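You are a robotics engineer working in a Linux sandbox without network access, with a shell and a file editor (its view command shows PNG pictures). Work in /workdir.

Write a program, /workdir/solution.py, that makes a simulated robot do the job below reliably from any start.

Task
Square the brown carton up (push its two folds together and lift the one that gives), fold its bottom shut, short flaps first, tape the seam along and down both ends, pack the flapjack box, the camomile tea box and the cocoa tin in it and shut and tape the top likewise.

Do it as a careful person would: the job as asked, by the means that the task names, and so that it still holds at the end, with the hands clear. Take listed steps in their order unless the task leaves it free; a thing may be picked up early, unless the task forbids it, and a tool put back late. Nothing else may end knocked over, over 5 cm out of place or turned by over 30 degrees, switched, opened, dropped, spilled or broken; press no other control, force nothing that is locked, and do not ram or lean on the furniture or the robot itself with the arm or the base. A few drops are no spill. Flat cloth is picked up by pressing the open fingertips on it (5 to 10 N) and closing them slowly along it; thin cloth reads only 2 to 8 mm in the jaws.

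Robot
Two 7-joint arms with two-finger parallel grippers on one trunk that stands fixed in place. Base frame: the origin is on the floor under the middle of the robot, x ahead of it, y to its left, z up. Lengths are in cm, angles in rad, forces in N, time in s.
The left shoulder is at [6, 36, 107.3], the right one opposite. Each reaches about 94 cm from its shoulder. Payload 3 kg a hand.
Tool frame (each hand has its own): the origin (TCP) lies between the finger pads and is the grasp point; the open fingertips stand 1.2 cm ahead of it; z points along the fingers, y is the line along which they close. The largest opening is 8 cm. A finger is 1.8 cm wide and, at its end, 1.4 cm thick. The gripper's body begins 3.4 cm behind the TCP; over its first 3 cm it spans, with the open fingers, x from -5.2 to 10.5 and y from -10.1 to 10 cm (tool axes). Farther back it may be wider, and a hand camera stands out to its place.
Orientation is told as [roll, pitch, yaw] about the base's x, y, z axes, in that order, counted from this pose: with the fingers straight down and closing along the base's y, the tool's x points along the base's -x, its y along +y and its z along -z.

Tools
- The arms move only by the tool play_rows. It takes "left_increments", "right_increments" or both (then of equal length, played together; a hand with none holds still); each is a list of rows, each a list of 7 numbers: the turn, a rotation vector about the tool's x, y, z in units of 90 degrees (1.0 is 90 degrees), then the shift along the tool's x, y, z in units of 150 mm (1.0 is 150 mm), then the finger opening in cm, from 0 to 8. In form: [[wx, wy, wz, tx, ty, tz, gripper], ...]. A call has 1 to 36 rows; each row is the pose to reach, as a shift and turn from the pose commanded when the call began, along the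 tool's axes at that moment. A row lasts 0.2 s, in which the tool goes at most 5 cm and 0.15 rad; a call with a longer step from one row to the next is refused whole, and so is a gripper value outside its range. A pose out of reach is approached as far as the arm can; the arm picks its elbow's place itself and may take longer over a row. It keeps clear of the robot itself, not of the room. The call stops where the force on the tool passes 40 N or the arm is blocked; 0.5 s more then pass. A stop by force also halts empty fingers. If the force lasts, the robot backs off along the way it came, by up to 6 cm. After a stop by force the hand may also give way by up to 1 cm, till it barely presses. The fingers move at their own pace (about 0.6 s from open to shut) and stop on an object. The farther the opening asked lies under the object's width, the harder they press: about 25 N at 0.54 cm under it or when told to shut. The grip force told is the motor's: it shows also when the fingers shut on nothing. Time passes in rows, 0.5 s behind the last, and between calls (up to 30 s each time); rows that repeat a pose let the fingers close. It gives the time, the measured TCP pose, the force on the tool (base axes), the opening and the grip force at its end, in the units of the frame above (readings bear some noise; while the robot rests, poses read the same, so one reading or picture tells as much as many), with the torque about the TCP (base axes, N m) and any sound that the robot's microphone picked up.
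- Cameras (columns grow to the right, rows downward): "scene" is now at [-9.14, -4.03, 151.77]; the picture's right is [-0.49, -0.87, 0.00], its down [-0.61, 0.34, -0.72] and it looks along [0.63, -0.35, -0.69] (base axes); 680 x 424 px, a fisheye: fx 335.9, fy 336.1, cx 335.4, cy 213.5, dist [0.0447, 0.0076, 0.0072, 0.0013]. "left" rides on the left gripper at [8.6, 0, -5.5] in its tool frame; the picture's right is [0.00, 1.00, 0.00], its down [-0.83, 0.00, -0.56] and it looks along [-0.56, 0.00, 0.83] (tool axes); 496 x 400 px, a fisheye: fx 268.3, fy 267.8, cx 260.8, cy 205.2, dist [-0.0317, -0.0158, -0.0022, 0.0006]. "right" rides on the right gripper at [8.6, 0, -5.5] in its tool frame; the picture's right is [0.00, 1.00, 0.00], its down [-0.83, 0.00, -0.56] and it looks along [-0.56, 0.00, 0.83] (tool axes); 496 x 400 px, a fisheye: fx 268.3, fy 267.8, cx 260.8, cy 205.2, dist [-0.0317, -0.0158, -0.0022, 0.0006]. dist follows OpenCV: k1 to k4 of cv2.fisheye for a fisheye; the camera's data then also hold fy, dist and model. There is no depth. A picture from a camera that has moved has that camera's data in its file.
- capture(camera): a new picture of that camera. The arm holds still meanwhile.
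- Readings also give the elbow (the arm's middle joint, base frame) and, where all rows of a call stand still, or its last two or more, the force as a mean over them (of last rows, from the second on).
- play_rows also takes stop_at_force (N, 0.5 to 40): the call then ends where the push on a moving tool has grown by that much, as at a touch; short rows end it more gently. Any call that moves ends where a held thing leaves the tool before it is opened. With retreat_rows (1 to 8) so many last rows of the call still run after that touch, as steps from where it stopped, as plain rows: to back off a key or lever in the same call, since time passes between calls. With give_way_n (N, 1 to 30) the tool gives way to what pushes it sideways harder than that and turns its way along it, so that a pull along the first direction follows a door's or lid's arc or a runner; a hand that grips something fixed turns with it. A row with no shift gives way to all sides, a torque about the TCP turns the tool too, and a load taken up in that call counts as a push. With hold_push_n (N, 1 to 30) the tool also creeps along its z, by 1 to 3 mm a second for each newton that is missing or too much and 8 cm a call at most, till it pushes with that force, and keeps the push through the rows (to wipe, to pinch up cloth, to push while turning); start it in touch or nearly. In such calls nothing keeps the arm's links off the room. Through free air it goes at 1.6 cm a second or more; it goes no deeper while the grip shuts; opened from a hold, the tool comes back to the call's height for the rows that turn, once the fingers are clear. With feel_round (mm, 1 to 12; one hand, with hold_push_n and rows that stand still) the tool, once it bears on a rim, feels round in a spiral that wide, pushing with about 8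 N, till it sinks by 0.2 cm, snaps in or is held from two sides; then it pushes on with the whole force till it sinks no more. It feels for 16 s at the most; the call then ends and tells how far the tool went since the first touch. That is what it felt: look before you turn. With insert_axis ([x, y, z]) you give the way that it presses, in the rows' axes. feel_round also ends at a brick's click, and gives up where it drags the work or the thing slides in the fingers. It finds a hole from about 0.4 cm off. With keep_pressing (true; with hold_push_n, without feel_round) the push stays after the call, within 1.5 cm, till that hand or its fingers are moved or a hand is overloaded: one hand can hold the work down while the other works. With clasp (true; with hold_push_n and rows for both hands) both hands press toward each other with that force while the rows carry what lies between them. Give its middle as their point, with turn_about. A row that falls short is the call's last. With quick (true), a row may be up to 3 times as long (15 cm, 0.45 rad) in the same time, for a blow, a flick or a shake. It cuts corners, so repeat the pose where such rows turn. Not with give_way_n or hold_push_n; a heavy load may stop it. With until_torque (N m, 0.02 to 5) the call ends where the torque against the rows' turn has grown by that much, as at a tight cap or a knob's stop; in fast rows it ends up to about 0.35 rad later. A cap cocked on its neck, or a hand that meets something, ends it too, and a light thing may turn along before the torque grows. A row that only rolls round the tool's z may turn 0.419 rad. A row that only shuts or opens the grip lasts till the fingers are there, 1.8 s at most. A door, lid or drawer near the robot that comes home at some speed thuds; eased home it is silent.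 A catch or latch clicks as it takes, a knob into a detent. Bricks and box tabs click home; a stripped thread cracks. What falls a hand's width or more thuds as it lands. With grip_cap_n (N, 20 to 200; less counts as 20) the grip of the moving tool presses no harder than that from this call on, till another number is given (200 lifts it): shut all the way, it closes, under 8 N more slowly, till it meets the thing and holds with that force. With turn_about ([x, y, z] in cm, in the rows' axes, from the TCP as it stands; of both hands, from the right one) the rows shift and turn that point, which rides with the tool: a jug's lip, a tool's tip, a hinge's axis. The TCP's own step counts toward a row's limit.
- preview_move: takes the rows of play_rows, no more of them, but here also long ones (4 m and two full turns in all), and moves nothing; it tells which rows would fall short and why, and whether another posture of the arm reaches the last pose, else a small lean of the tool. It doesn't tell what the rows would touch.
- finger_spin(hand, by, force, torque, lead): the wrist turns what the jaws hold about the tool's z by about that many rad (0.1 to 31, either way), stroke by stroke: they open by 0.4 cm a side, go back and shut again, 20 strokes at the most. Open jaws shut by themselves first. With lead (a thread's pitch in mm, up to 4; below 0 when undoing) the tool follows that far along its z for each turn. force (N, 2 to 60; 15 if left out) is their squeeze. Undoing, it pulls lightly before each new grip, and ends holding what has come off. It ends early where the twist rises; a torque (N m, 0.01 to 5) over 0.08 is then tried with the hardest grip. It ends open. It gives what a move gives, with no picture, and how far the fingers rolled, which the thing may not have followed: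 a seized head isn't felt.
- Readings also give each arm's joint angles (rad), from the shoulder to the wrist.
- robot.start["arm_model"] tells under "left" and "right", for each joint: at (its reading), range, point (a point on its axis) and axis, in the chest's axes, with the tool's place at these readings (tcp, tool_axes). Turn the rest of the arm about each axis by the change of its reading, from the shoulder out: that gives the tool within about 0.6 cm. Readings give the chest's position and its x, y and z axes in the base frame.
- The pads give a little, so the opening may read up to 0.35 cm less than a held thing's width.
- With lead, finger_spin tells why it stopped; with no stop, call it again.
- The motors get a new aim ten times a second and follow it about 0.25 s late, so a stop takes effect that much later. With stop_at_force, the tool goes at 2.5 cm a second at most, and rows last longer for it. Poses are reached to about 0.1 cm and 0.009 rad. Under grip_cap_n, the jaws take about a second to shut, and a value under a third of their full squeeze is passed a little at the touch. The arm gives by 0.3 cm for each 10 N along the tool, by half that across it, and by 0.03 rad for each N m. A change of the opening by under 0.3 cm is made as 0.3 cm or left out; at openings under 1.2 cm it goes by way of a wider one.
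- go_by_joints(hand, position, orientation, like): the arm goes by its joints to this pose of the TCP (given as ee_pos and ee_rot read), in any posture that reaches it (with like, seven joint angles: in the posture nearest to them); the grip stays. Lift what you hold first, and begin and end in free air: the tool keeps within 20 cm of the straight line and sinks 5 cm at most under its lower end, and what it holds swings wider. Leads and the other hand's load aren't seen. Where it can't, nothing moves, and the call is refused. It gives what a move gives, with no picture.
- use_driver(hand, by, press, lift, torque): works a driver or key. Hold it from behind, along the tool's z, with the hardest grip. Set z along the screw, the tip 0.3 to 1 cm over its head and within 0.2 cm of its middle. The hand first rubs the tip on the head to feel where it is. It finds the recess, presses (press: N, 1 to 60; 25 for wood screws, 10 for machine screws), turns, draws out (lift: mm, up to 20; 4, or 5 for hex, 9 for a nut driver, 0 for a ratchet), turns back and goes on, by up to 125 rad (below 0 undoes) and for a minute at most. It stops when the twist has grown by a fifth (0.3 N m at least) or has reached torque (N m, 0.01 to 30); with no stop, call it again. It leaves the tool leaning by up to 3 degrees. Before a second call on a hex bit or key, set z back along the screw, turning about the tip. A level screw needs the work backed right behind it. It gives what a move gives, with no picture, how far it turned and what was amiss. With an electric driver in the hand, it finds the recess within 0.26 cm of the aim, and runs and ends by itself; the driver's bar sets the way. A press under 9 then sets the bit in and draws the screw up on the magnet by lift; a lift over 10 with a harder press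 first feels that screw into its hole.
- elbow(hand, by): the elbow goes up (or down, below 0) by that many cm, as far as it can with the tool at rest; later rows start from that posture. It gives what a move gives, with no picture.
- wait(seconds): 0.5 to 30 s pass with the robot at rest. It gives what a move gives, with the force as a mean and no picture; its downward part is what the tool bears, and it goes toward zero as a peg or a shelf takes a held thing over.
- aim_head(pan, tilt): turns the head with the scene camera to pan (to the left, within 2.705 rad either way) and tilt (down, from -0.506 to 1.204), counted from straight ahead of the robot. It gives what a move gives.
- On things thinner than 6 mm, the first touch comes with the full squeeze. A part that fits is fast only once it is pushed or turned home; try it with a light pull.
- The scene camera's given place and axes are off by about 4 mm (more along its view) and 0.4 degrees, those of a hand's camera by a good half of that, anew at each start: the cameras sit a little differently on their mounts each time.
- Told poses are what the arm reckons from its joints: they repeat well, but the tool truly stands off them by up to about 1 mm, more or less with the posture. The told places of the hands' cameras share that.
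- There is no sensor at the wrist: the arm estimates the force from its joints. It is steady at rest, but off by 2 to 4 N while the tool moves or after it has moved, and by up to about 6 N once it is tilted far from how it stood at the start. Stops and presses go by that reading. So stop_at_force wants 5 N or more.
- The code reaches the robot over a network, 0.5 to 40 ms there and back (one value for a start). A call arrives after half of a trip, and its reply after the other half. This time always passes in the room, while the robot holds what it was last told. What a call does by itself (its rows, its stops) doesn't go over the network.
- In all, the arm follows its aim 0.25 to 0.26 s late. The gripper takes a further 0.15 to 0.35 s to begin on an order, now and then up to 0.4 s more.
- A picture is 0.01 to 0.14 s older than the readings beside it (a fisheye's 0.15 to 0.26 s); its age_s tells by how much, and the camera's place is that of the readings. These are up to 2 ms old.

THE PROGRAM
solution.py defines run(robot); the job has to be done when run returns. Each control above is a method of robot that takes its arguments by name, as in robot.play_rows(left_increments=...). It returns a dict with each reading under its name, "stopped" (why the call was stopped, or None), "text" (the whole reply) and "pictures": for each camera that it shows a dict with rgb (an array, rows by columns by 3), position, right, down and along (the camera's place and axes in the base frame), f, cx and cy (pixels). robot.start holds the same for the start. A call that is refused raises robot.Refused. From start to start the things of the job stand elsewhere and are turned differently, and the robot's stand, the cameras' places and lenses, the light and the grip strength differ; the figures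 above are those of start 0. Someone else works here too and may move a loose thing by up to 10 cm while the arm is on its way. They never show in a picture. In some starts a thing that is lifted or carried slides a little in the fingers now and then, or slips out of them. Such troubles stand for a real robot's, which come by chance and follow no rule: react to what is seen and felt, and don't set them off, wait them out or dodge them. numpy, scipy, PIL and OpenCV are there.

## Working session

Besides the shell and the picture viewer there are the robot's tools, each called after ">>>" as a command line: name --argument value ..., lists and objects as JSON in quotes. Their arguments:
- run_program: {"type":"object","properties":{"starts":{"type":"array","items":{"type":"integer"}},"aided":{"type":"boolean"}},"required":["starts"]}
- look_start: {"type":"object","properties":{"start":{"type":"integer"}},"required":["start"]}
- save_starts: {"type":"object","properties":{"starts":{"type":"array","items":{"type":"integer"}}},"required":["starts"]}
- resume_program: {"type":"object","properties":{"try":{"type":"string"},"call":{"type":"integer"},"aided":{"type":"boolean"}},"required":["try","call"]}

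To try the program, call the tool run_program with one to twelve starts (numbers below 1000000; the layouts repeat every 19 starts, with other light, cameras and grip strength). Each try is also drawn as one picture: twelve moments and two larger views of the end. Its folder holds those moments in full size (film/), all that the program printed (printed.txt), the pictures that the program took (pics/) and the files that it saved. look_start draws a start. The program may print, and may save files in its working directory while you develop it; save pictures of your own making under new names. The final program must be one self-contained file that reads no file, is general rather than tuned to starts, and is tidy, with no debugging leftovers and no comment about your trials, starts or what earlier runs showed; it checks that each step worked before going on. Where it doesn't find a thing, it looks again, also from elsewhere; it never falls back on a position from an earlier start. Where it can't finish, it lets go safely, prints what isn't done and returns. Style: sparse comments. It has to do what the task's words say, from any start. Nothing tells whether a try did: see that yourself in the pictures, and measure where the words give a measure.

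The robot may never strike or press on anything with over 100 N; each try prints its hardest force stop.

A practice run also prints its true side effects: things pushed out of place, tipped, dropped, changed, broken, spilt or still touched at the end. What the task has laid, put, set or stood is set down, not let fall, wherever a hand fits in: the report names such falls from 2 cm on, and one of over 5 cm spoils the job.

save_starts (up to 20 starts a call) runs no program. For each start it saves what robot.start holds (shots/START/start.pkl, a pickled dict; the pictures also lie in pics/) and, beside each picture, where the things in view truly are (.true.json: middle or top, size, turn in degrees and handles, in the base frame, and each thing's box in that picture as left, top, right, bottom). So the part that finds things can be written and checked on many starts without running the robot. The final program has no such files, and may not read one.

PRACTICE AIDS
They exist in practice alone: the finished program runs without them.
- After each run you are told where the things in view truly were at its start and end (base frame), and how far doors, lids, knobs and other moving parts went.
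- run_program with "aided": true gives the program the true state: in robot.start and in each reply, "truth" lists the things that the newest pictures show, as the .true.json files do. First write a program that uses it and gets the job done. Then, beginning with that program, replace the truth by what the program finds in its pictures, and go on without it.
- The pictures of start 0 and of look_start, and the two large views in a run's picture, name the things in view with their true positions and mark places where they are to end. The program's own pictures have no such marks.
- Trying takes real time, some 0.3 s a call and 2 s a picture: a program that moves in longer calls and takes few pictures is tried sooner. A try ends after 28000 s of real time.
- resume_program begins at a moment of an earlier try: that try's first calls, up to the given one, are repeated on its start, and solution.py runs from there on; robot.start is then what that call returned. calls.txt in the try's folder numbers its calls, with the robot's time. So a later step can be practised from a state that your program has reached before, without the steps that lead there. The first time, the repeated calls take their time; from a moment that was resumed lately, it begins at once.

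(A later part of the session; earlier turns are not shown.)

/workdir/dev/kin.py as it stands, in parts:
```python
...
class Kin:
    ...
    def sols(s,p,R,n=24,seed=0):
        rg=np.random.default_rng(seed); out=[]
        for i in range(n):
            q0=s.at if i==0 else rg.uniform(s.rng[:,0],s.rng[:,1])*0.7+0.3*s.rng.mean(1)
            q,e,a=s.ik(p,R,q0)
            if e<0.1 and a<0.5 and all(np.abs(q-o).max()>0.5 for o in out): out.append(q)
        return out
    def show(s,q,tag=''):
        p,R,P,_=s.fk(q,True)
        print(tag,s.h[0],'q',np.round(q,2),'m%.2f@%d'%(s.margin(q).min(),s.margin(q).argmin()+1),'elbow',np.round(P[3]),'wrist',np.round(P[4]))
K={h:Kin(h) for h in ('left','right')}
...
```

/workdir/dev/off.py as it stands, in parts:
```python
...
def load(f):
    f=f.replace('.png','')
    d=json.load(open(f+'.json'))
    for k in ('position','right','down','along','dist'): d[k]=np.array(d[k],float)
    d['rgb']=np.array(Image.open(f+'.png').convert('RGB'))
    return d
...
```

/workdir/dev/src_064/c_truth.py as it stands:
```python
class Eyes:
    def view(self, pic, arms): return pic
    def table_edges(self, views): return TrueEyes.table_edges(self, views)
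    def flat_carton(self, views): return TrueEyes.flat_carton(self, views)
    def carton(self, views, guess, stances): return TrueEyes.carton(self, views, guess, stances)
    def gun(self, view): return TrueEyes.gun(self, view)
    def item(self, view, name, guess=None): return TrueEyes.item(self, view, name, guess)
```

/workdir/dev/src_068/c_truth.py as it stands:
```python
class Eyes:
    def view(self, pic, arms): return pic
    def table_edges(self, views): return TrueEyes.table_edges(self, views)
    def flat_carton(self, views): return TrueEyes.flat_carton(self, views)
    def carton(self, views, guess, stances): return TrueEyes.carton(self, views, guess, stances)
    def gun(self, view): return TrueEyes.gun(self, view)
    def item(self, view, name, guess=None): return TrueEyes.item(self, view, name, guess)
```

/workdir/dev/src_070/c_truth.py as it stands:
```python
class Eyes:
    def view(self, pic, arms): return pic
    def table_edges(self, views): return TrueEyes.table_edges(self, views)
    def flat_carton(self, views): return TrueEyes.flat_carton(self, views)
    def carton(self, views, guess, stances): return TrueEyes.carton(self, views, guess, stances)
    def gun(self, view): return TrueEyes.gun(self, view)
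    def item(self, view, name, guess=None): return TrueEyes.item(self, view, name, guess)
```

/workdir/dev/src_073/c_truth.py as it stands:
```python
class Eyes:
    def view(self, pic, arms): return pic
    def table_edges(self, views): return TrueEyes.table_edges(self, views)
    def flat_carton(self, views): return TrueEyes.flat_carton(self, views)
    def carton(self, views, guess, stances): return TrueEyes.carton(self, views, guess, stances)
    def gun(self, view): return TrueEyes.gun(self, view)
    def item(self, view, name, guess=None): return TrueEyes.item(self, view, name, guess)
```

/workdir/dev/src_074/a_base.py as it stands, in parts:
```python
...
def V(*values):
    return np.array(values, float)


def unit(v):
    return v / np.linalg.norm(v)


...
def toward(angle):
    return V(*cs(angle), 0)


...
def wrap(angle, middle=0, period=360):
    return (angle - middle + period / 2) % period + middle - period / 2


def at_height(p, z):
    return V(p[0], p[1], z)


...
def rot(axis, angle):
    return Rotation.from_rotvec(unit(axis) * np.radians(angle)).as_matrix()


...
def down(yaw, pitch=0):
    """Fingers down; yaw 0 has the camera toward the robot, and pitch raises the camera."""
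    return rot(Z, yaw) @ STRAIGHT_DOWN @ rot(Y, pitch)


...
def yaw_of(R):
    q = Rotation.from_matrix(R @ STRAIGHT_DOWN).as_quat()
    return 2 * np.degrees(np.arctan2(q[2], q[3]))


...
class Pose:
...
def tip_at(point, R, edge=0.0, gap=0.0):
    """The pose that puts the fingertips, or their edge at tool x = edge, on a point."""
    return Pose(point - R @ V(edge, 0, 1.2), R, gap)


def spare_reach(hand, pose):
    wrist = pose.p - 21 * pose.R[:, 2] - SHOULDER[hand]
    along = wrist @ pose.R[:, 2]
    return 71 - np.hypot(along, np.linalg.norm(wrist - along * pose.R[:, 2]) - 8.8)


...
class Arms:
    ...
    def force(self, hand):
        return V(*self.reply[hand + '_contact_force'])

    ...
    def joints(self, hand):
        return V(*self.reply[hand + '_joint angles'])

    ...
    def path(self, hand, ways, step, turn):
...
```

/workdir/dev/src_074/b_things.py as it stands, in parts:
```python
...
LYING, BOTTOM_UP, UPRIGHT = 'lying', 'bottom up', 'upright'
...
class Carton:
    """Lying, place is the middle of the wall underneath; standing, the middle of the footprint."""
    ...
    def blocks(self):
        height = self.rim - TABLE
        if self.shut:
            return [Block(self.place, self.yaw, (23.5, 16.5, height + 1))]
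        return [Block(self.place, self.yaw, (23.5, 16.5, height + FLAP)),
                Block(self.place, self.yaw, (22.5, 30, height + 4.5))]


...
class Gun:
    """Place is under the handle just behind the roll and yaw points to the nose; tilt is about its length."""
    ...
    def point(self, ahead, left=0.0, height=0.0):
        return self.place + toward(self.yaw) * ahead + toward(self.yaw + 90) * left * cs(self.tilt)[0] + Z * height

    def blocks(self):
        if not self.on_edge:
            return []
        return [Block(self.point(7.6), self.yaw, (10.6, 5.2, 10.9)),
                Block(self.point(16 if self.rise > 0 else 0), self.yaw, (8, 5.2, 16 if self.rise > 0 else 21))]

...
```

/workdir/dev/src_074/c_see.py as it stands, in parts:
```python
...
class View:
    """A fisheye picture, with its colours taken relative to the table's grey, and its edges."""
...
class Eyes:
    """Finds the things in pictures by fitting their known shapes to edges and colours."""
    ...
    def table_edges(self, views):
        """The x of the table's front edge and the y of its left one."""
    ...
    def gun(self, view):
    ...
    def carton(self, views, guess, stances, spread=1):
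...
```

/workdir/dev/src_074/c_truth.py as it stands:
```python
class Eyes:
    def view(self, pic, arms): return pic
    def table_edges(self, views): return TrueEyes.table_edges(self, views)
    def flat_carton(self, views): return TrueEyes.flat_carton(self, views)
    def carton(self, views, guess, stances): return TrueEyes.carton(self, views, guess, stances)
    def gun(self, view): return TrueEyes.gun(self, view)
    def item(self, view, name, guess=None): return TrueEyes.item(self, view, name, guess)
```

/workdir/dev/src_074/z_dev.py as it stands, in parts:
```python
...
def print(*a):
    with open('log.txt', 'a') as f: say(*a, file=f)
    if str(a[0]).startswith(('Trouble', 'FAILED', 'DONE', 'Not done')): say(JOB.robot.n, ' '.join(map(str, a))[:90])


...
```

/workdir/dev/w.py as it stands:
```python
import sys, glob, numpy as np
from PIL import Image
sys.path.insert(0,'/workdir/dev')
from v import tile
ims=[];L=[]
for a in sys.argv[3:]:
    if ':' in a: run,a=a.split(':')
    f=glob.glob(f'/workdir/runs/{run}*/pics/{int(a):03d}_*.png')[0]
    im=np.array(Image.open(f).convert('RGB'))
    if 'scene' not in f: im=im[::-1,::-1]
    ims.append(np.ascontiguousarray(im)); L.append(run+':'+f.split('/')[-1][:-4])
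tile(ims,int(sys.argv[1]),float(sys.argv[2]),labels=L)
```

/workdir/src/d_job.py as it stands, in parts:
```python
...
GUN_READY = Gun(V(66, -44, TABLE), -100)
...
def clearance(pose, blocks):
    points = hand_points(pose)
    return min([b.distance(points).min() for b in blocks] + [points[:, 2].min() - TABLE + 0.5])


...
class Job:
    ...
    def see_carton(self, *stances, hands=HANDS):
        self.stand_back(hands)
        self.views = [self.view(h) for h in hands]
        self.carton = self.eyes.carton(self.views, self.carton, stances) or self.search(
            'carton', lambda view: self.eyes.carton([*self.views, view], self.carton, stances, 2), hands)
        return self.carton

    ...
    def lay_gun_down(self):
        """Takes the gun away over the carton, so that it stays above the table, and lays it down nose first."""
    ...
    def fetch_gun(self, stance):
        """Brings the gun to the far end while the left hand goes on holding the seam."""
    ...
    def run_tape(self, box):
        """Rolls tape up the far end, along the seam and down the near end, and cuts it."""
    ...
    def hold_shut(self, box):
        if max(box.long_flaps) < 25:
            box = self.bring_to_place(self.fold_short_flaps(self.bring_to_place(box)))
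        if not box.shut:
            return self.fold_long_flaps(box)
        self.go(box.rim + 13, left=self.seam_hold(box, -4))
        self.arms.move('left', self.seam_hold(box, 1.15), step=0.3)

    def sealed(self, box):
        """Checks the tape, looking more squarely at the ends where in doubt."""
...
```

```bash
cd /workdir && cat > dev/fin.py <<'E'
import sys,glob,json,numpy as np
from PIL import Image
sys.path.insert(0,'/workdir/dev')
import kin as _kin
exec(''.join(open('/workdir/src/'+f).read() for f in ('a_base.py','b_things.py','c_see.py','d_job.py')))
np.set_printoptions(precision=2,suppress=True)
class NoArms:
    def __init__(s,pic,cam):
        ax=np.column_stack([pic[k] for k in ('right','down','along')])
        T=np.column_stack([(0,1,0),(-.83,0,-.56),(-.56,0,.83)]); R=Rotation.from_matrix(ax@np.linalg.inv(T)).as_matrix()
        s.pose=Pose(V(*pic['position'])-R@V(8.6,0,-5.5),R); s.cam=cam
    def measured(s,h): return s.pose
    def width(s,h): return 8.0
def vw(run,n):
    f=glob.glob(f'/workdir/runs/{run}*/pics/{n:03d}_*.png')[0]
    p=json.load(open(f[:-4]+'.json')); p['rgb']=np.array(Image.open(f).convert('RGB'))
    v=View(p,NoArms(p,f)); v.pic=p; return v
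EY=Eyes()
E
cat > /tmp/t.py <<'E'
exec(open('/workdir/dev/fin.py').read())
r='074_start52'
for c,g in ((244,250),(261,264),(276,279),(290,293)):
    box=EY.carton([vw(r,c)],Carton(BOTTOM_UP,V(62,-3,74),-28),[BOTTOM_UP]); gun=EY.gun(vw(r,g))
    print(box.place,box.yaw,gun)
    spot = gun.point(7.6, 1, 5.5) if gun.tilt else gun.point(-2, 0, 4.6)
    stroke = at_height(GUN_READY.point(0) + X * 4 - spot, 0)
    stroke = unit(stroke) * np.clip(np.linalg.norm(stroke), 6, 22)
    start,end=spot,spot+stroke; blocks=box.blocks()
    def ease(R):
        first, last = tip_at(start, R), tip_at(end, R)
        room = min(clearance(first, blocks + gun.blocks()) + 1, clearance(last, blocks),
                   spare_reach('right', first + Z * 4), spare_reach('right', last), 2)
        return room - abs(wrap(yaw_of(R) - 20)) / 200 - R[2, 2]
    C=sorted([(ease(rot(toward(side + 90), tilt) @ down(yaw)),side,tilt,yaw) for side in (-175, -140, -105) for tilt in (0, 15, 30, 42) for yaw in range(-75, 166, 15)])[::-1]
    print(spot,C[:4])
    _,side,tilt,yaw=C[0]; R=rot(toward(side + 90), tilt) @ down(yaw); f=tip_at(start,R)
    for q in _kin.K['right'].sols(f.p+Z*1.5,R): _kin.K['right'].show(q)
E
python /tmp/t.py
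```

```text
[63.67 -4.44 74.  ] -32.75 Gun(place=array([ 80.79, -20.9 ,  74.  ]), yaw=np.float64(177.75), tilt=0, rise=0)
[ 82.79 -20.98  78.6 ] [(np.float64(2.9409258262890683), -105, 15, 15), (np.float64(2.9409258262890683), -140, 15, 15), (np.float64(2.9409258262890683), -175, 15, 15), (np.float64(2.915925826289068), -105, 15, 30)]
 r q [ 0.07  1.03  0.12  1.17  0.18  0.85 -0.25] m0.70@2 elbow [ 37. -33. 116.] wrist [ 73. -26. 101.]
 r q [-0.27  1.16  0.67  1.16 -0.46  0.89  0.03] m0.57@2 elbow [ 38. -40. 114.] wrist [ 73. -29. 100.]
 r q [-2.42 -1.4   2.    1.09  1.48  1.3  -0.61] m0.33@2 elbow [ 35. -21. 109.] wrist [ 73. -23. 101.]
 r q [ 0.48  1.12 -0.54  1.13  0.87  1.01 -0.51] m0.61@2 elbow [ 36. -25. 115.] wrist [ 73. -24. 101.]
 r q [ 2.66 -1.45 -1.95  1.11 -1.08  1.1   0.23] m0.20@1 elbow [ 38. -44. 108.] wrist [ 74. -30. 100.]
[63.72 -4.45 74.  ] -32.75 Gun(place=array([ 80.76, -20.9 ,  74.  ]), yaw=np.float64(177.8), tilt=0, rise=0)
[ 82.76 -20.98  78.6 ] [(np.float64(2.9409258262890683), -105, 15, 15), (np.float64(2.9409258262890683), -140, 15, 15), (np.float64(2.9409258262890683), -175, 15, 15), (np.float64(2.915925826289068), -105, 15, 30)]
 r q [ 0.07  1.03  0.12  1.17  0.18  0.85 -0.25] m0.70@2 elbow [ 37. -33. 117.] wrist [ 73. -26. 101.]
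 r q [-0.27  1.16  0.67  1.16 -0.46  0.89  0.04] m0.57@2 elbow [ 38. -40. 114.] wrist [ 73. -29. 100.]
 r q [-2.41 -1.4   2.    1.1   1.48  1.3  -0.61] m0.33@2 elbow [ 35. -21. 109.] wrist [ 73. -23. 101.]
 r q [ 0.48  1.12 -0.54  1.13  0.87  1.01 -0.51] m0.61@2 elbow [ 36. -25. 115.] wrist [ 73. -24. 101.]
 r q [ 2.66 -1.45 -1.95  1.11 -1.08  1.1   0.23] m0.20@1 elbow [ 38. -44. 108.] wrist [ 74. -30. 100.]
[63.89 -4.25 74.  ] -32.15 Gun(place=array([ 80.83, -20.9 ,  74.  ]), yaw=np.float64(178.0), tilt=0, rise=0)
[ 82.83 -20.97  78.6 ] [(np.float64(2.9409258262890683), -105, 15, 15), (np.float64(2.9409258262890683), -140, 15, 15), (np.float64(2.9409258262890683), -175, 15, 15), (np.float64(2.915925826289068), -105, 15, 30)]
 r q [ 0.07  1.03  0.12  1.17  0.18  0.85 -0.25] m0.69@2 elbow [ 37. -33. 116.] wrist [ 73. -26. 101.]
 r q [-0.27  1.16  0.66  1.16 -0.46  0.89  0.03] m0.57@2 elbow [ 38. -39. 114.] wrist [ 73. -29. 100.]
 r q [-2.42 -1.4   2.    1.09  1.48  1.3  -0.61] m0.33@2 elbow [ 35. -21. 109.] wrist [ 73. -23. 101.]
 r q [ 0.47  1.12 -0.54  1.12  0.87  1.01 -0.51] m0.61@2 elbow [ 36. -25. 115.] wrist [ 73. -24. 101.]
 r q [ 2.66 -1.45 -1.95  1.11 -1.08  1.1   0.23] m0.20@1 elbow [ 38. -44. 108.] wrist [ 74. -30. 100.]
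[63.98 -4.35 74.  ] -31.05 Gun(place=array([ 80.7 , -20.96,  74.  ]), yaw=np.float64(178.25), tilt=0, rise=0)
[ 82.7  -21.02  78.6 ] [(np.float64(2.9409258262890683), -105, 15, 15), (np.float64(2.9409258262890683), -140, 15, 15), (np.float64(2.9409258262890683), -175, 15, 15), (np.float64(2.915925826289068), -105, 15, 30)]
 r q [ 0.07  1.03  0.12  1.18  0.18  0.85 -0.25] m0.70@2 elbow [ 37. -33. 117.] wrist [ 72. -27. 101.]
 r q [-0.28  1.16  0.67  1.17 -0.46  0.89  0.04] m0.57@2 elbow [ 38. -40. 114.] wrist [ 73. -29. 100.]
 r q [-2.41 -1.39  2.    1.1   1.48  1.3  -0.62] m0.33@2 elbow [ 35. -20. 110.] wrist [ 73. -23. 101.]
 r q [ 0.48  1.11 -0.54  1.13  0.87  1.01 -0.52] m0.61@2 elbow [ 36. -25. 115.] wrist [ 73. -24. 101.]
 r q [ 2.66 -1.45 -1.95  1.12 -1.08  1.1   0.23] m0.20@1 elbow [ 38. -44. 108.] wrist [ 74. -30. 100.]
```

```bash
cd /workdir && ls runs/074_start53/pics/*.png | xargs -n1 basename | tr '\n' ' '; python dev/w.py 4 0.8 074_start53:539 542 545 605 606 609 612 673 674 680 691 617
```

```text
000_left.png 000_right.png 000_scene.png 004_left.png 005_right.png 010_left.png 025_left.png 039_left.png 053_right.png 062_right.png 071_right.png 102_left.png 103_right.png 119_left.png 120_right.png 123_left.png 124_right.png 136_left.png 137_right.png 146_left.png 147_right.png 158_left.png 159_right.png 170_left.png 171_right.png 194_right.png 199_right.png 211_right.png 261_left.png 262_right.png 265_left.png 266_right.png 280_left.png 281_right.png 288_left.png 289_right.png 292_left.png 293_right.png 297_left.png 300_left.png 313_left.png 316_left.png 317_right.png 322_left.png 334_left.png 338_left.png 339_right.png 343_left.png 355_left.png 360_left.png 361_right.png 367_left.png 368_right.png 371_left.png 372_right.png 382_left.png 383_right.png 393_left.png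 394_right.png 415_right.png 420_right.png 473_left.png 474_right.png 477_right.png 480_left.png 485_right.png 490_right.png 538_left.png 539_right.png 542_right.png 545_left.png 551_right.png 556_right.png 605_left.png 606_right.png 609_right.png 612_left.png 617_right.png 622_right.png 673_left.png 674_right.png 680_right.png 691_right.png 
```

View /tmp/a.png

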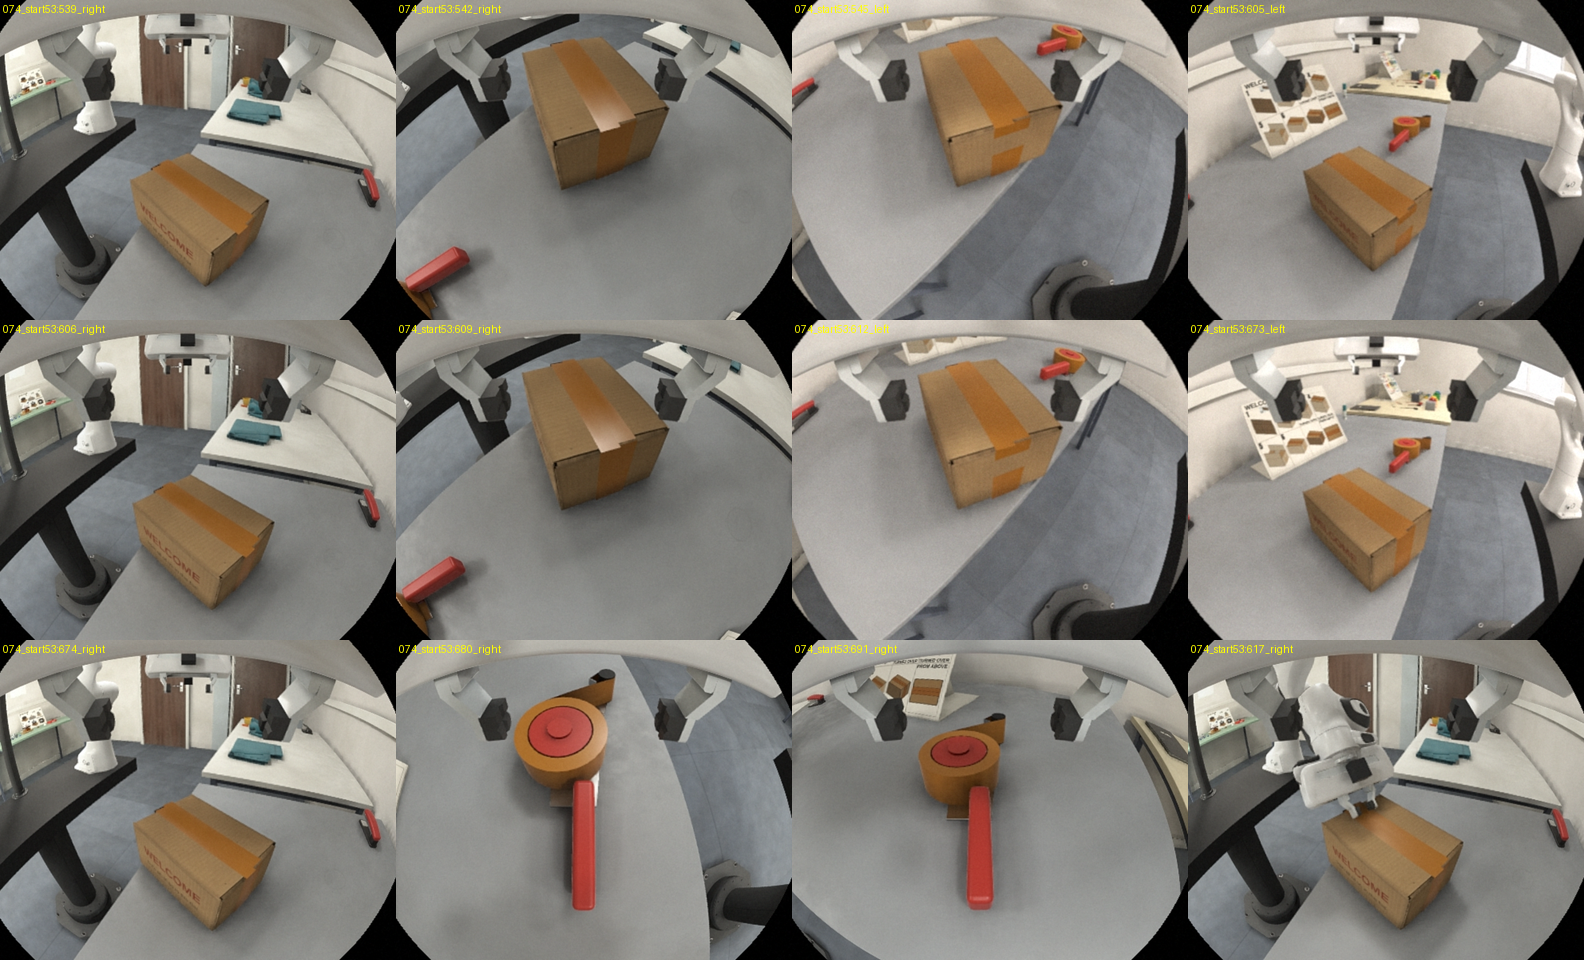

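```bash
cd /workdir && awk '$2>780' runs/074_start53/calls.txt | awk '{printf "%s:%.1f%s ", $1, $2-p, ($4=="play_rows"?"":"["$4"]"); p=$2} $4=="capture"{print ""}'; ls runs/073_start46; grep -n -A32 "shut and tape the top" runs/073_start46/log.txt | head -5; tail -42 runs/073_start46/log.txt
```

```text
354:782.8 355:1.5 356:4.9 357:1.7 358:2.3 359:1.6 360:1.3 361:2.5 362:2.5 363:1.0[wait] 364:0.0[capture] 
365:6.4 366:2.5[go_by_joints] 367:1.1 368:1.0[wait] 369:0.0[capture] 
370:1.6 371:3.3 372:1.5 373:2.7 374:4.1 375:2.1 376:2.8 377:0.8 378:0.7 379:0.7 380:0.7 381:0.9 382:1.0 383:0.8 384:7.8 385:4.6 386:1.3 387:3.4 388:0.7 389:0.7 390:4.1 391:2.5 392:3.6[go_by_joints] 393:2.0 394:1.7 395:2.3 396:2.4 397:1.3 398:6.3 399:6.0 400:0.8 401:0.7 402:1.3 403:0.7 404:0.7 405:2.6 406:3.5 407:2.5 408:1.5 409:1.0 410:2.2 411:2.7 412:2.7 413:2.7 414:1.9 415:1.2 416:7.8 417:1.9[go_by_joints] 418:1.0[wait] 419:0.0[capture] 
420:0.1[capture] 
421:5.1 422:1.0[wait] 423:0.1[capture] 
424:2.3 425:1.0[wait] 426:0.0[capture] 
427:3.0 428:3.9 429:1.9 430:1.1[wait] 431:0.0[capture] 
432:6.5 433:2.6[go_by_joints] 434:1.1 435:1.1[wait] 436:0.0[capture] 
437:1.6 438:3.3 439:1.3 440:2.7 441:4.1 442:2.1 443:3.1 444:0.7 445:0.8 446:0.7 447:0.7 448:0.9 449:0.9 450:0.8 451:7.7 452:4.5 453:1.3 454:3.4 455:0.7 456:0.7 457:4.2 458:2.5 459:5.4[go_by_joints] 460:1.3 461:1.7 462:2.3 463:2.4 464:1.3 465:6.3 466:5.5 467:0.7 468:0.7 469:2.7 470:3.5 471:2.5 472:1.5 473:1.0 474:1.9 475:2.7 476:2.7 477:2.7 478:1.6 479:1.2 480:6.9 481:1.1[wait] 482:0.0[capture] 
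483:0.0[capture] 
484:5.1 485:1.0[wait] 486:0.0[capture] 
487:2.2 488:1.0[wait] 489:0.0[capture] 
490:2.9 491:4.1 492:2.1 493:1.0[wait] 494:0.0[capture] 
495:6.4 496:2.3[go_by_joints] 497:1.1 498:1.1[wait] 499:0.0[capture] 
500:1.5 501:3.3 502:1.8 503:2.7 504:3.9 505:1.9 506:3.3 507:0.7 508:0.8 509:0.7 510:0.7 511:0.9 512:0.9 513:0.7 514:7.8 515:4.6 516:1.3 517:3.2 518:0.7 519:0.8 520:4.1 521:2.5 522:5.4[go_by_joints] 523:1.4 524:1.7 525:2.3 526:2.3 527:1.3 528:6.3 529:4.7 530:0.7 531:0.8 532:2.5 533:3.5 534:2.5 535:1.5 536:1.3 537:1.4 538:2.6 539:2.9 540:2.7 541:2.7 542:1.1 543:1.1 544:7.7 545:1.0[wait] 546:0.0[capture] 
547:0.1[capture] 
548:5.3 549:1.0[wait] 550:0.0[capture] 
551:2.2 552:1.0[wait] 553:0.0[capture] 
554:2.8 555:4.1 556:2.3 557:1.0[wait] 558:0.0[capture] 
559:7.0 560:2.3[go_by_joints] 561:1.2 562:1.0[wait] 563:0.0[capture] 
564:1.5 565:3.3 566:1.9 567:2.8 568:4.1 569:1.9 570:3.3 571:0.7 572:0.7 573:0.7 574:0.7 575:0.9 576:1.0 577:0.7 578:7.7 579:4.5 580:1.3 581:3.7 582:0.7 583:0.7 584:4.1 585:3.5 586:5.0[go_by_joints] 587:1.3 588:1.7 589:2.4 590:2.3 591:1.3 592:6.3 593:5.2 594:0.7 595:0.7 596:2.5 597:3.5 598:2.5 599:1.6 600:0.9 601:2.0 602:3.5 603:2.7 604:3.5 605:1.9 606:1.1 607:1.1 608:1.3 609:0.7 610:6.8 611:1.0[wait] 612:0.0[capture] 
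613:0.0[capture] 
614:5.2 615:4.0 616:2.3[go_by_joints] 617:1.3 618:1.0[wait] 619:0.0[capture] 
620:2.1 621:4.1 622:1.5 623:6.1 624:1.9 625:1.0 626:3.4 627:2.6[go_by_joints] 628:1.2 629:1.0[wait] 630:0.0[capture] 
631:3.8 004_left.pkl
005_right.pkl
009_left.pkl
020_left.pkl
031_left.pkl
042_right.pkl
049_right.pkl
073_left.pkl
074_right.pkl
086_left.pkl
087_right.pkl
090_left.pkl
091_right.pkl
101_left.pkl
102_right.pkl
109_left.pkl
110_right.pkl
119_left.pkl
120_right.pkl
130_left.pkl
131_right.pkl
151_right.pkl
156_right.pkl
167_right.pkl
212_left.pkl
213_right.pkl
216_left.pkl
217_right.pkl
230_left.pkl
231_right.pkl
237_left.pkl
238_right.pkl
241_left.pkl
242_right.pkl
246_left.pkl
258_left.pkl
262_left.pkl
263_right.pkl
267_left.pkl
279_left.pkl
282_left.pkl
283_right.pkl
287_left.pkl
299_left.pkl
302_left.pkl
303_right.pkl
309_left.pkl
310_right.pkl
313_left.pkl
314_right.pkl
323_left.pkl
324_right.pkl
333_left.pkl
334_right.pkl
354_right.pkl
359_right.pkl
406_left.pkl
407_right.pkl
413_right.pkl
424_right.pkl
calls.txt
film
film.png
log.txt
pics
printed.txt
solution.py
stages.txt
85:== 8 shut and tape the top 310
86-  314 carton 0.99 upright (61.7,-2.4) -30.9 sk87 r-9 l-4 f-3 n3  | true upright (61.7,-2.4) -28.0 sk88 r-8 l-8 n0 f0 4s
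87-  324 carton 0.98 upright (61.8,-2.2) -30.5 sk86 r-4 l-4 f58 n4  | true upright (61.8,-2.2) -28.0 sk88 r-8 l-8 n0 f56 3s
88-  334 carton 0.99 upright (61.5,-2.2) -26.5 sk88 r-9 l-2 f58 n57  | true upright (61.4,-2.4) -26.0 sk88 r-8 l-8 n55 f56 4s
89-  354 carton 1.22 upright (61.7,-0.9) -32.6 sk88 r93 l92 f92 n93  | true upright (61.6,-1.5) -32.0 sk88 r90 l90 n90 f90 
  299 packed 1.08 flap (61.7,-2.5) 62 h4.2  
== 7 raise the top flaps 299
  303 carton 0.93 upright (61.8,-2.5) -27.8 sk91 r-54 l-52 f4 n4  | true upright (61.6,-2.6) -28.0 sk88 r-58 l-57 n0 f0 3s
  310 carton 1.00 upright (61.8,-2.3) -29.8 sk87 r-8 l-4 f-2 n3  | true upright (61.7,-2.4) -28.0 sk88 r-8 l-8 n0 f0 3s
== 8 shut and tape the top 310
  314 carton 0.99 upright (61.7,-2.4) -30.9 sk87 r-9 l-4 f-3 n3  | true upright (61.7,-2.4) -28.0 sk88 r-8 l-8 n0 f0 4s
  324 carton 0.98 upright (61.8,-2.2) -30.5 sk86 r-4 l-4 f58 n4  | true upright (61.8,-2.2) -28.0 sk88 r-8 l-8 n0 f56 3s
  334 carton 0.99 upright (61.5,-2.2) -26.5 sk88 r-9 l-2 f58 n57  | true upright (61.4,-2.4) -26.0 sk88 r-8 l-8 n55 f56 4s
  354 carton 1.22 upright (61.7,-0.9) -32.6 sk88 r93 l92 f92 n93  | true upright (61.6,-1.5) -32.0 sk88 r90 l90 n90 f90 
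  359 gun 1.05 (66.0,-43.9) -100.0   | true (66.4,-43.7) -100.0  
    grip right 2.19 23.9
    14.0,-4.5,-65 d-0.06,-0.19 F0,-3 T-0.53 w2.21 L18 
    feel 5 12.47 gives 0.31
    12.1,-4.5,-65 d0.35,-0.04 F6,-5 T-0.88 w2.21 L22 
    12.1,-3.6,-68 d0.35,-0.17 F7,-4 T-0.87 w2.21 L23 
    12.1,-2.4,-72 d0.35,-0.17 F7,-5 T-0.89 w2.21 L22 r
    12.1,-1.0,-77 d0.38,-0.07 F8,-2 T-0.69 w2.21 L23 r
    12.1,-0.1,-80 d0.38,-0.09 F9,-4 T-0.71 w2.21 L23 
    11.3,1.1,0 d-0.17,0.02 F-2,-4 T-0.26 w2.21 L22 
    10.7,2.0,2 d-0.04,-0.01 F-1,-4 T-0.16 w2.21 L22 
    feel 5 0.91 gives 0.34
    3.0,0.6,2 d0.12,0.35 F-0,7 T-0.08 w2.19 L18 rr
    edge repose [ 0.8  0.1 -0.3  2.5  0.  -0.2  0. ] [-0.1  0.6  0.4  1.6  0.6  1.3 -2.1] [-0.7 -2.6  8.7] None clock: 854.3
    -4.0,0.6,2 d0.05,0.35 F-1,7 T-0.16 w2.19 L13 rr
    -10.5,0.6,2 d0.05,0.36 F1,9 T-0.17 w2.19 L13 rr
    -12.3,0.7,2 d0.01,-0.11 F-1,-4 T-0.23 w2.19 L14 
    -13.9,-0.3,82 d0.02,-0.17 F-2,-4 T-0.00 w2.23 L13 
    feel 5 12.18 gives 0.31
    -11.8,-4.8,82 d-0.27,-0.05 F-8,-4 T0.45 w2.23 L16 r
    -11.8,-4.8,60 d0.02,0.15 F-1,-3 T0.30 w2.25 L16 
    -11.8,-4.8,45 d0.06,0.12 F-2,-4 T0.25 w2.25 L16 
    -11.8,-4.8,38 d-0.19,0.02 F-5,-4 T0.42 w2.25 L16 S
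    -13.8,-4.8,36 d0.16,0.07 F-1,-3 T-0.04 w2.25 L15 
  407 carton 0.97 upright (61.8,-2.0) -32.0 sk88 r90 l90 f90 n90 TAPED  | true upright (61.9,-1.6) -32.0 sk88 r90 l90 n90 f90 
  407 untaped 0.97 0  
  407 untaped 0.97 0  
  407 untaped 0.97 0  
== 9 put the tape gun back 407
  413 gun 1.08 (65.5,-44.3) -99.5   | true (65.9,-44.1) -100.0  
    grip right 2.19 24.2
  424 gun 1.24 (76.3,-58.4) 9.3   | true (75.6,-58.0) 9.0  
DONE 425
```

```bash
cd /workdir && cat mk.py; tail -2 runs/073_start46/stages.txt | cut -c1-1500; cat > /tmp/t.py <<'E'
exec(open('/workdir/dev/fin.py').read())
r='074_start53'
print(EY.table_edges([vw(r,4)]))
for c in ((393,394),(415,),(473,474),(485,),(538,539),(551,),(605,606),(617,),(673,674)):
    box=EY.carton([vw(r,k) for k in c],Carton(UPRIGHT,V(62,-3,74),-28),[UPRIGHT])
    print(c,box and (box.place,box.yaw,box.skew))
E
python /tmp/t.py; grep -h "feel\|-4.8,82\|-10.5," runs/073_start*/log.txt | grep -B1 "4.8,82" | grep -v "^--" | paste - - | cut -c1-120
```

```text
import sys, argparse
p=argparse.ArgumentParser(); p.add_argument('--truth',action='store_true'); p.add_argument('--resume',nargs=2); p.add_argument('--last',type=int,default=99); p.add_argument('--tries',type=int,default=3); p.add_argument('--final',action='store_true'); p.add_argument('--extra'); p.add_argument('--trace',nargs=2,type=int,default=[0,0])
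a=p.parse_args(); R=lambda f: open('/workdir/src/'+f).read()
s=R('a_base.py')+R('b_things.py')+R('c_truth.py' if a.truth else 'c_see.py')+R('d_job.py')
if a.final: s+=R('e_run.py')
else:
    res=None
    if a.resume:
        res=[r for r in map(eval,open(f'/workdir/runs/{a.resume[0]}/stages.txt')) if r['stage']==int(a.resume[1])][0]; print('resume at call',res['call'])
    s+=f'TRACE, TRUTH, RESUME, LAST, TRIES = {a.trace}, {a.truth}, {res!r}, {a.last}, {a.tries}\n'+R('z_dev.py')
    if a.extra: s+=open(a.extra).read()
open('/workdir/solution.py','w').write(s); compile(s,'solution.py','exec')
{'stage': 8, 'call': 310, 'state': "{'items': {}, 'inside': {'cocoa tin': Block(place=array([55.62 ,  2.054, 74.5  ]), yaw=0, size=(5.4, 5.4, 5.6), name='cocoa tin'), 'camomile tea box': Block(place=array([61.873, -2.851, 74.5  ]), yaw=np.float64(63.1), size=(11.0, 5.2, 4.8), name='camomile tea box'), 'flapjack box': Block(place=array([61.69, -2.52, 79.3 ]), yaw=np.float64(61.75), size=(13.0, 4.6, 4.2), name='flapjack box')}, 'front': np.float64(52.60000000000015), 'left_edge': np.float64(48.99999999999993), 'carton': Carton(stance='upright', place=array([61.81, -2.27, 74.  ]), yaw=np.float64(-29.8), skew=np.float64(87.0), flaps={'right': np.float64(-7.5), 'left': np.float64(-4.5), 'far': np.float64(-1.5), 'near': np.float64(3.0)}, taped=False), 'gun': Gun(place=array([ 66., -44.,  74.]), yaw=-100, tilt=0, rise=0), 'gun_home': Gun(place=array([ 75.86, -58.27,  74.  ]), yaw=np.float64(8.650000000000006), tilt=0, rise=0), 'work': array([62.1, -3. , 74. ])}"}
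{'stage': 9, 'call': 407, 'state': "{'items': {}, 'inside': {'cocoa tin': Block(place=array([55.62 ,  2.054, 74.5  ]), yaw=0, size=(5.4, 5.4, 5.6), name='cocoa tin'), 'camomile tea box': Block(place=array([61.873, -2.851, 74.5  ]), yaw=np.float64(63.1), size=(11.0, 5.2, 4.8), name='camomile tea box'), 'flapjack box': Block(place=array([61.69, -2.52, 79.3 ]), yaw=np.float64(61.75), size=(13.0, 4.6, 4.2), name='flapjack box')}, 'front': np.float64(52.60000000000015), 'left_edge': np.float64(48.99999999999993), 'carton': Carton(stance='upright', place=array([61.75, -2.05, 74.  ]), yaw=np.float64(-32.05), skew=np.float64(87.75), flaps={'right': 90, 'left': 90, 'far': 90, 'near': 90}, taped=True), 'gun': Gun(place=array([ 66., -44.,  74.]), yaw=-100, tilt=0, rise=0), 'gun_home': Gun(place=array([ 75.86, -58.27,  74.  ]), yaw=np.float64(8.650000000000006), tilt=0, rise=0), 'work': array([62.1, -3. , 74. ])}"}
(np.float64(52.60000000000015), np.float64(34.39999999999998))
(393, 394) (array([62.08, -2.65, 74.  ]), np.float64(-30.0), np.float64(84.0))
(415,) (array([62.  , -1.98, 74.  ]), np.float64(-31.6), np.float64(88.5))
(473, 474) (array([63.49, -3.13, 74.  ]), np.float64(-29.8), np.float64(84.75))
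(485,) (array([63.23, -2.65, 74.  ]), np.float64(-30.450000000000003), np.float64(87.75))
(538, 539) (array([64.07, -3.51, 74.  ]), np.float64(-29.1), np.float64(84.0))
(551,) (array([64.01, -3.16, 74.  ]), np.float64(-29.5), np.float64(85.5))
(605, 606) (array([64.91, -3.8 , 74.  ]), np.float64(-28.65), np.float64(85.5))
(617,) (array([64.77, -3.47, 74.  ]), np.float64(-29.35), np.float64(85.5))
(673, 674) (array([65.04, -3.89, 74.  ]), np.float64(-28.9), np.float64(84.75))
    feel 5 12.21 gives 0.30	    -11.9,-4.8,82 d-0.24,0.13 F-4,-1 T0.05 w2.20 L18 rr
    feel 5 12.29 gives 0.30	    -11.9,-4.8,82 d-0.36,-0.03 F-6,-1 T-0.03 w2.20 L17 r
    feel 5 11.82 gives 0.33	    -11.5,-4.8,82 d-0.25,0.03 F-4,-1 T0.45 w2.18 L17 rr
    feel 5 12.10 gives 0.29	    -11.8,-4.8,82 d-0.30,-0.03 F-6,0 T0.60 w2.21 L14 r
    feel 5 12.19 gives 0.30	    -11.8,-4.8,82 d-0.33,-0.08 F-6,-2 T0.64 w2.23 L16 r
    feel 5 12.39 gives 0.27	    -12.0,-4.8,82 d-0.23,0.05 F-8,-3 T0.56 w2.23 L13 r
    feel 5 12.09 gives 0.25	    -11.7,-4.8,82 d-0.20,0.03 F-1,-5 T0.52 w2.18 L13 rr
    feel 5 12.88 gives 0.32	    -12.5,-4.8,82 d-0.32,-0.12 F-3,-4 T0.66 w2.24 L12 r
    feel 5 11.96 gives 0.29	    -11.6,-4.8,82 d-0.15,0.03 F-3,-4 T0.32 w2.18 L15 
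    feel 5 12.04 gives 0.24	    -11.7,-4.8,82 d0.01,0.02 F-0,-4 T0.02 w2.20 L14 r
    feel 5 12.22 gives 0.29	    -11.9,-4.8,82 d-0.25,-0.03 F-1,-1 T0.23 w2.23 L16 r
    feel 5 12.31 gives 0.28	    -12.0,-4.8,82 d-0.27,-0.04 F0,-4 T0.44 w2.26 L14 r
    feel 5 11.72 gives 0.32	    -11.4,-4.8,82 d-0.20,0.08 F-5,-4 T0.19 w2.19 L18 rr
    feel 5 11.95 gives 0.28	    -11.6,-4.8,82 d-0.11,-0.03 F-5,-4 T0.16 w2.19 L17 rr
    feel 5 12.66 gives 0.24	    -12.3,-4.8,82 d-0.29,-0.10 F-4,-4 T0.58 w2.36 L14 r
    feel 5 12.68 gives 0.30	    -12.3,-4.8,82 d-0.20,0.14 F-8,-2 T0.70 w2.39 L14 rrS
    feel 5 11.99 gives 0.30	    -11.6,-4.8,82 d-0.25,-0.07 F-6,-4 T0.25 w2.23 L16 r
    feel 5 12.18 gives 0.31	    -11.8,-4.8,82 d-0.27,-0.05 F-8,-4 T0.45 w2.23 L16 r
    feel 5 12.03 gives 0.28	    -11.7,-4.8,82 d-0.33,-0.03 F-6,-6 T0.59 w2.20 L15 r
    feel 5 12.06 gives 0.26	    -11.7,-4.8,82 d-0.25,-0.11 F-5,-6 T0.75 w2.20 L13 r
    feel 5 12.16 gives 0.32	    -11.8,-4.8,82 d-0.23,0.01 F-1,-0 T0.02 w2.18 L13 r
    feel 5 12.44 gives 0.31	    -12.1,-4.8,82 d-0.34,-0.18 F-3,-0 T0.30 w2.18 L15 r
    feel 5 12.13 gives 0.32	    -11.8,-4.8,82 d-0.28,-0.05 F-1,-4 T0.35 w2.19 L18 r
    feel 5 12.07 gives 0.33	    -11.7,-4.8,82 d-0.37,-0.18 F-6,-2 T0.24 w2.19 L15 r
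```

```bash
cd /workdir && python - <<'E'
st="{'items': {}, 'inside': {}, 'front': 52.6, 'left_edge': 34.4, 'carton': Carton(stance='upright', place=array([63.4, -3.0, 74.  ]), yaw=-30.0, skew=87.0, flaps={'right': 90, 'left': 90, 'far': 90, 'near': 90}, taped=True), 'gun': Gun(place=array([ 66., -44.,  74.]), yaw=-100, tilt=0, rise=0), 'gun_home': Gun(place=array([ 75.86, -58.27,  74.  ]), yaw=8.6, tilt=0, rise=0), 'work': array([62.1, -3. , 74. ])}"
open('runs/074_start53/stages.txt','w').write(repr(dict(stage=8,call=417,state=st))+'\n')
E
cat > dev/x_one.py <<'E'


def _seal(self, stance):
    box = self.see_carton(stance)
    self.hold_shut(box)
    self.run_tape(self.fetch_gun(stance))
    self.lay_gun_down()
    print('sealed', self.sealed(self.see_carton(stance)))
Job.seal = _seal
_note = note
def note(self, way, top, s):
    _note(self, way, top, s); A = self.arms; t = np.cross(Z, s); F = A.force('left'); d = A.measured('left').p - A.aim['left'].p
    print('        left F', V(F @ s, F @ t, F[2]), 'd %.2f %.2f %.2f' % (d @ s, d @ t, d[2]), 'at', V((A.aim['left'].p - top) @ s, (A.aim['left'].p - top) @ t, (A.aim['left'].p - top)[2]), A.joints('left'))
E
python mk.py --resume 074_start53 8 --last 8 --extra dev/x_one.py
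```

```text
resume at call 417
```

>>> resume_program --try "074_start53" --call 417 --aided true

```text
start 53: the program ran to its end; ended at 1077 s after 72 calls; force stops 0; side effects: none; picture: runs/075_start53/film.png
truly, at the start (base frame, cm): brown carton middle [66.1, -29.8, 74.2], turned -98.0 degrees; flapjack box middle [69.5, -5.8, 76.1], turned 68.0 degrees; brown carton inside top [61.2, -29.1, 81.8], turned -98.0 degrees; camomile tea box middle [83.6, 8.1, 76.4], turned 13.0 degrees; cocoa tin middle [71.1, 6.5, 76.8], turned -6.0 degrees; brown carton front bottom flap middle [56.8, -28.5, 74.2], turned to 0.0 degrees (shut 90.0, open 0.0); brown carton left bottom flap middle [57.7, -25.0, 74.8], turned to 0.0 degrees (shut 90.0, open 0.0); brown carton back bottom flap middle [54.7, -43.3, 75.1], turned to 0.0 degrees (shut 90.0, open 0.0); brown carton left wall middle [66.6, -26.3, 74.8], turned to 2.0 degrees (shut 90.0, open 0.0); brown carton back wall middle [64.0, -44.6, 75.1], turned to 178.0 degrees (shut 90.0, open 0.0); brown carton left top flap middle [75.5, -27.6, 74.8], turned to 0.0 degrees (shut 90.0, open 0.0); brown carton front top flap middle [75.4, -31.1, 74.2], turned to 0.0 degrees (shut 90.0, open 0.0); brown carton back top flap middle [73.3, -45.9, 75.1], turned to 0.0 degrees (shut 90.0, open 0.0)
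truly, at the end (base frame, cm): brown carton middle [61.6, -10.8, 79.7], turned 151.0 degrees; brown carton left top flap middle [71.4, -7.5, 84.9], turned to 89.9 degrees (shut 90.0, open 0.0); brown carton right top flap middle [58.6, -0.2, 84.9], turned to 89.9 degrees (shut 90.0, open 0.0); brown carton left wall middle [74.8, -9.2, 79.7], turned to 87.5 degrees (shut 90.0, open 0.0); brown carton right wall middle [55.1, 1.5, 79.7], turned to 87.5 degrees (shut 90.0, open 0.0); brown carton front top flap middle [63.4, -7.4, 85.3], turned to 90.2 degrees (shut 90.0, open 0.0); brown carton back top flap middle [66.5, -0.3, 85.3], turned to 90.2 degrees (shut 90.0, open 0.0); brown carton back wall middle [68.4, 3.0, 79.7], turned to 92.5 degrees (shut 90.0, open 0.0); red tape gun middle [66.8, -48.2, 76.9], turned -100.0 degrees; carton leaflet middle [110.2, -38.9, 87.3], turned -103.0 degrees
truly, parts that move: brown carton front bottom flap turns from 90 (shut) to 0 (open) degrees: 0 at the start, -1.7 to 90.3 on the way, 90 at the end; brown carton left bottom flap turns from 90 (shut) to 0 (open) degrees: 0 at the start, 0 to 111.9 on the way, 89.7 at the end; brown carton back bottom flap turns from 90 (shut) to 0 (open) degrees: 0 at the start, -5.2 to 90.3 on the way, 90 at the end; brown carton left wall turns from 90 (shut) to 0 (open) degrees: 2 at the start, 2 to 90.6 on the way, 87.5 at the end; brown carton back wall turns from 90 (shut) to 0 (open) degrees: 178 at the start, 89.4 to 178 on the way, 92.5 at the end; brown carton left top flap turns from 90 (shut) to 0 (open) degrees: 0 at the start, 0 to 111.2 on the way, 89.9 at the end; brown carton front top flap turns from 90 (shut) to 0 (open) degrees: 0 at the start, -114.2 to 90.3 on the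 way, 90.2 at the end; brown carton back top flap turns from 90 (shut) to 0 (open) degrees: 0 at the start, -113.9 to 90.3 on the way, 90.2 at the end
489 DONE 489
```

```bash
cd /workdir && cp dev/final_074.py solution.py; cat runs/075_start53/log.txt
```

```text
== 8 shut and tape the top 417
  421 carton 1.07 upright (63.4,-3.1) -30.5 sk84 r90 l90 f90 n90 TAPED  | true upright (63.7,-3.3) -30.0 sk88 r90 l90 n90 f90 
  426 carton 1.13 upright (63.2,-2.8) -31.4 sk86 r90 l90 f90 n90 TAPED  | true upright (63.7,-3.3) -30.0 sk88 r90 l90 n90 f90 
  431 gun 1.09 (65.7,-44.2) -100.1   | true (66.0,-44.1) -100.0  
    grip right 2.2 41.3
    14.0,-4.5,-65 d-0.09,-0.25 F-3,-5 T-0.09 w2.20 L22 
        left F [-2.1  1.8 22.5] d 0.00 -0.08 0.93 at [-7.3 -0.3  0.5] [ 0.8  0.5 -0.2  2.3 -0.1 -0.4  0.2]
    feel 5 12.92 gives 0.28
    12.6,-4.5,-65 d0.31,-0.09 F6,-5 T-0.48 w2.20 L24 
        left F [-7.5  3.6 23.6] d -0.01 -0.06 0.93 at [-7.3 -0.3  0.5] [ 0.8  0.5 -0.2  2.3 -0.1 -0.4  0.2]
    12.6,-3.6,-68 d0.35,-0.23 F4,-6 T-0.45 w2.20 L24 
        left F [-7.3  3.9 23.5] d -0.01 -0.06 0.93 at [-7.3 -0.3  0.5] [ 0.8  0.5 -0.2  2.3 -0.1 -0.4  0.2]
    12.6,-2.4,-72 d0.38,-0.12 F6,-6 T-0.39 w2.20 L24 r
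        left F [-7.8  3.7 24.2] d -0.01 -0.06 0.93 at [-7.3 -0.3  0.5] [ 0.8  0.5 -0.2  2.3 -0.1 -0.4  0.2]
    12.6,-1.0,-77 d0.38,-0.10 F9,-8 T-0.54 w2.20 L24 r
        left F [-7.8  3.8 24.1] d -0.01 -0.06 0.92 at [-7.3 -0.3  0.5] [ 0.8  0.5 -0.2  2.3 -0.1 -0.4  0.2]
    12.6,-0.1,-80 d0.24,0.52 F3,-4 T0.30 w2.20 L23 r
        left F [-6.6  3.7 23.2] d -0.01 -0.06 0.93 at [-7.3 -0.3  0.5] [ 0.8  0.5 -0.2  2.3 -0.1 -0.4  0.2]
    11.7,1.1,0 d-0.02,0.07 F-3,-5 T0.32 w2.20 L23 
        left F [-5.9  3.7 23.2] d 0.02 -0.06 0.93 at [-7.3 -0.3  0.5] [ 0.8  0.5 -0.2  2.3 -0.1 -0.4  0.2]
    11.1,2.0,2 d0.05,0.05 F-3,-4 T0.42 w2.20 L23 
        left F [-5.9  3.7 23.1] d 0.02 -0.06 0.93 at [-7.3 -0.3  0.5] [ 0.8  0.5 -0.2  2.3 -0.1 -0.4  0.2]
    feel 5 0.97 gives 0.34
    3.0,0.6,2 d0.10,0.34 F-2,5 T0.24 w2.20 L20 rr
        left F [-3.   1.  20.4] d 0.02 -0.07 0.92 at [-7.3 -0.3  0.5] [ 0.8  0.5 -0.2  2.3 -0.1 -0.4  0.2]
    -4.0,0.6,2 d0.16,0.31 F-1,6 T0.31 w2.20 L16 rr
        left F [ 0.6 -0.7 15.6] d 0.18 -0.04 0.90 at [-0.   6.6  0.5] [ 0.1  0.9  0.3  1.4  0.6  1.2 -2.1]
    -10.5,0.6,2 d0.02,0.32 F-1,5 T0.34 w2.20 L16 rr
        left F [ 0.6 -0.7 15.9] d 0.18 -0.04 0.90 at [-0.   6.6  0.5] [ 0.1  0.9  0.3  1.4  0.6  1.2 -2.1]
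    -12.3,0.8,2 d0.09,-0.17 F-3,-6 T0.34 w2.20 L16 
        left F [ 0.6 -0.7 15.6] d 0.20 -0.02 0.90 at [-0.   6.6  0.5] [ 0.1  0.9  0.3  1.4  0.6  1.2 -2.1]
    -13.9,-0.3,82 d0.01,-0.18 F-3,-4 T0.53 w2.20 L16 
        left F [ 0.8 -0.6 16.4] d 0.19 -0.02 0.90 at [-0.   6.6  0.5] [ 0.1  0.9  0.3  1.4  0.6  1.2 -2.1]
    feel 5 11.97 gives 0.18
    feel 6 11.53 gives 0.32
    -11.2,-4.8,82 d-0.31,1.33 F-16,6 T-1.87 w2.57 L17 
        left F [ 1.1  1.8 16.9] d 0.11 0.11 0.91 at [-0.   6.6  0.5] [ 0.1  0.9  0.3  1.4  0.6  1.2 -2.1]
    -11.2,-4.8,60 d-0.13,-0.45 F-3,-5 T0.50 w2.20 L17 
        left F [ 1.7  0.6 17.1] d 0.15 0.13 0.91 at [-0.   6.6  0.5] [ 0.1  0.9  0.3  1.4  0.6  1.2 -2.1]
    -11.2,-4.8,45 d-0.13,-0.42 F-3,-6 T0.50 w2.20 L17 
        left F [ 1.9  0.5 16.9] d 0.15 0.12 0.91 at [-0.   6.6  0.5] [ 0.1  0.9  0.3  1.4  0.6  1.2 -2.1]
    -11.2,-4.8,38 d-0.10,-0.45 F-3,-6 T0.53 w2.20 L17 
        left F [ 1.9  0.5 17.2] d 0.15 0.12 0.91 at [-0.   6.6  0.5] [ 0.1  0.9  0.3  1.4  0.6  1.2 -2.1]
    -11.2,-4.8,32 d-0.44,-0.49 F-7,-5 T0.78 w2.20 L17 S
        left F [ 1.9  0.5 16.6] d 0.15 0.12 0.91 at [-0.   6.6  0.5] [ 0.1  0.9  0.3  1.4  0.6  1.2 -2.1]
    -13.2,-4.8,36 d-0.14,-0.36 F-2,-5 T0.36 w2.20 L16 
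        left F [ 1.8  0.6 16.5] d 0.15 0.12 0.91 at [-0.   6.6  0.5] [ 0.1  0.9  0.3  1.4  0.6  1.2 -2.1]
  483 carton 1.04 upright (64.7,-3.6) -28.8 sk86 r90 l90 f90 n90 TAPED  | true upright (65.0,-3.9) -29.0 sk88 r90 l90 n90 f90 
  483 untaped 1.04 2  
  486 untaped 1.04 2  
  489 untaped 1.04 2  
sealed False
DONE 489
```

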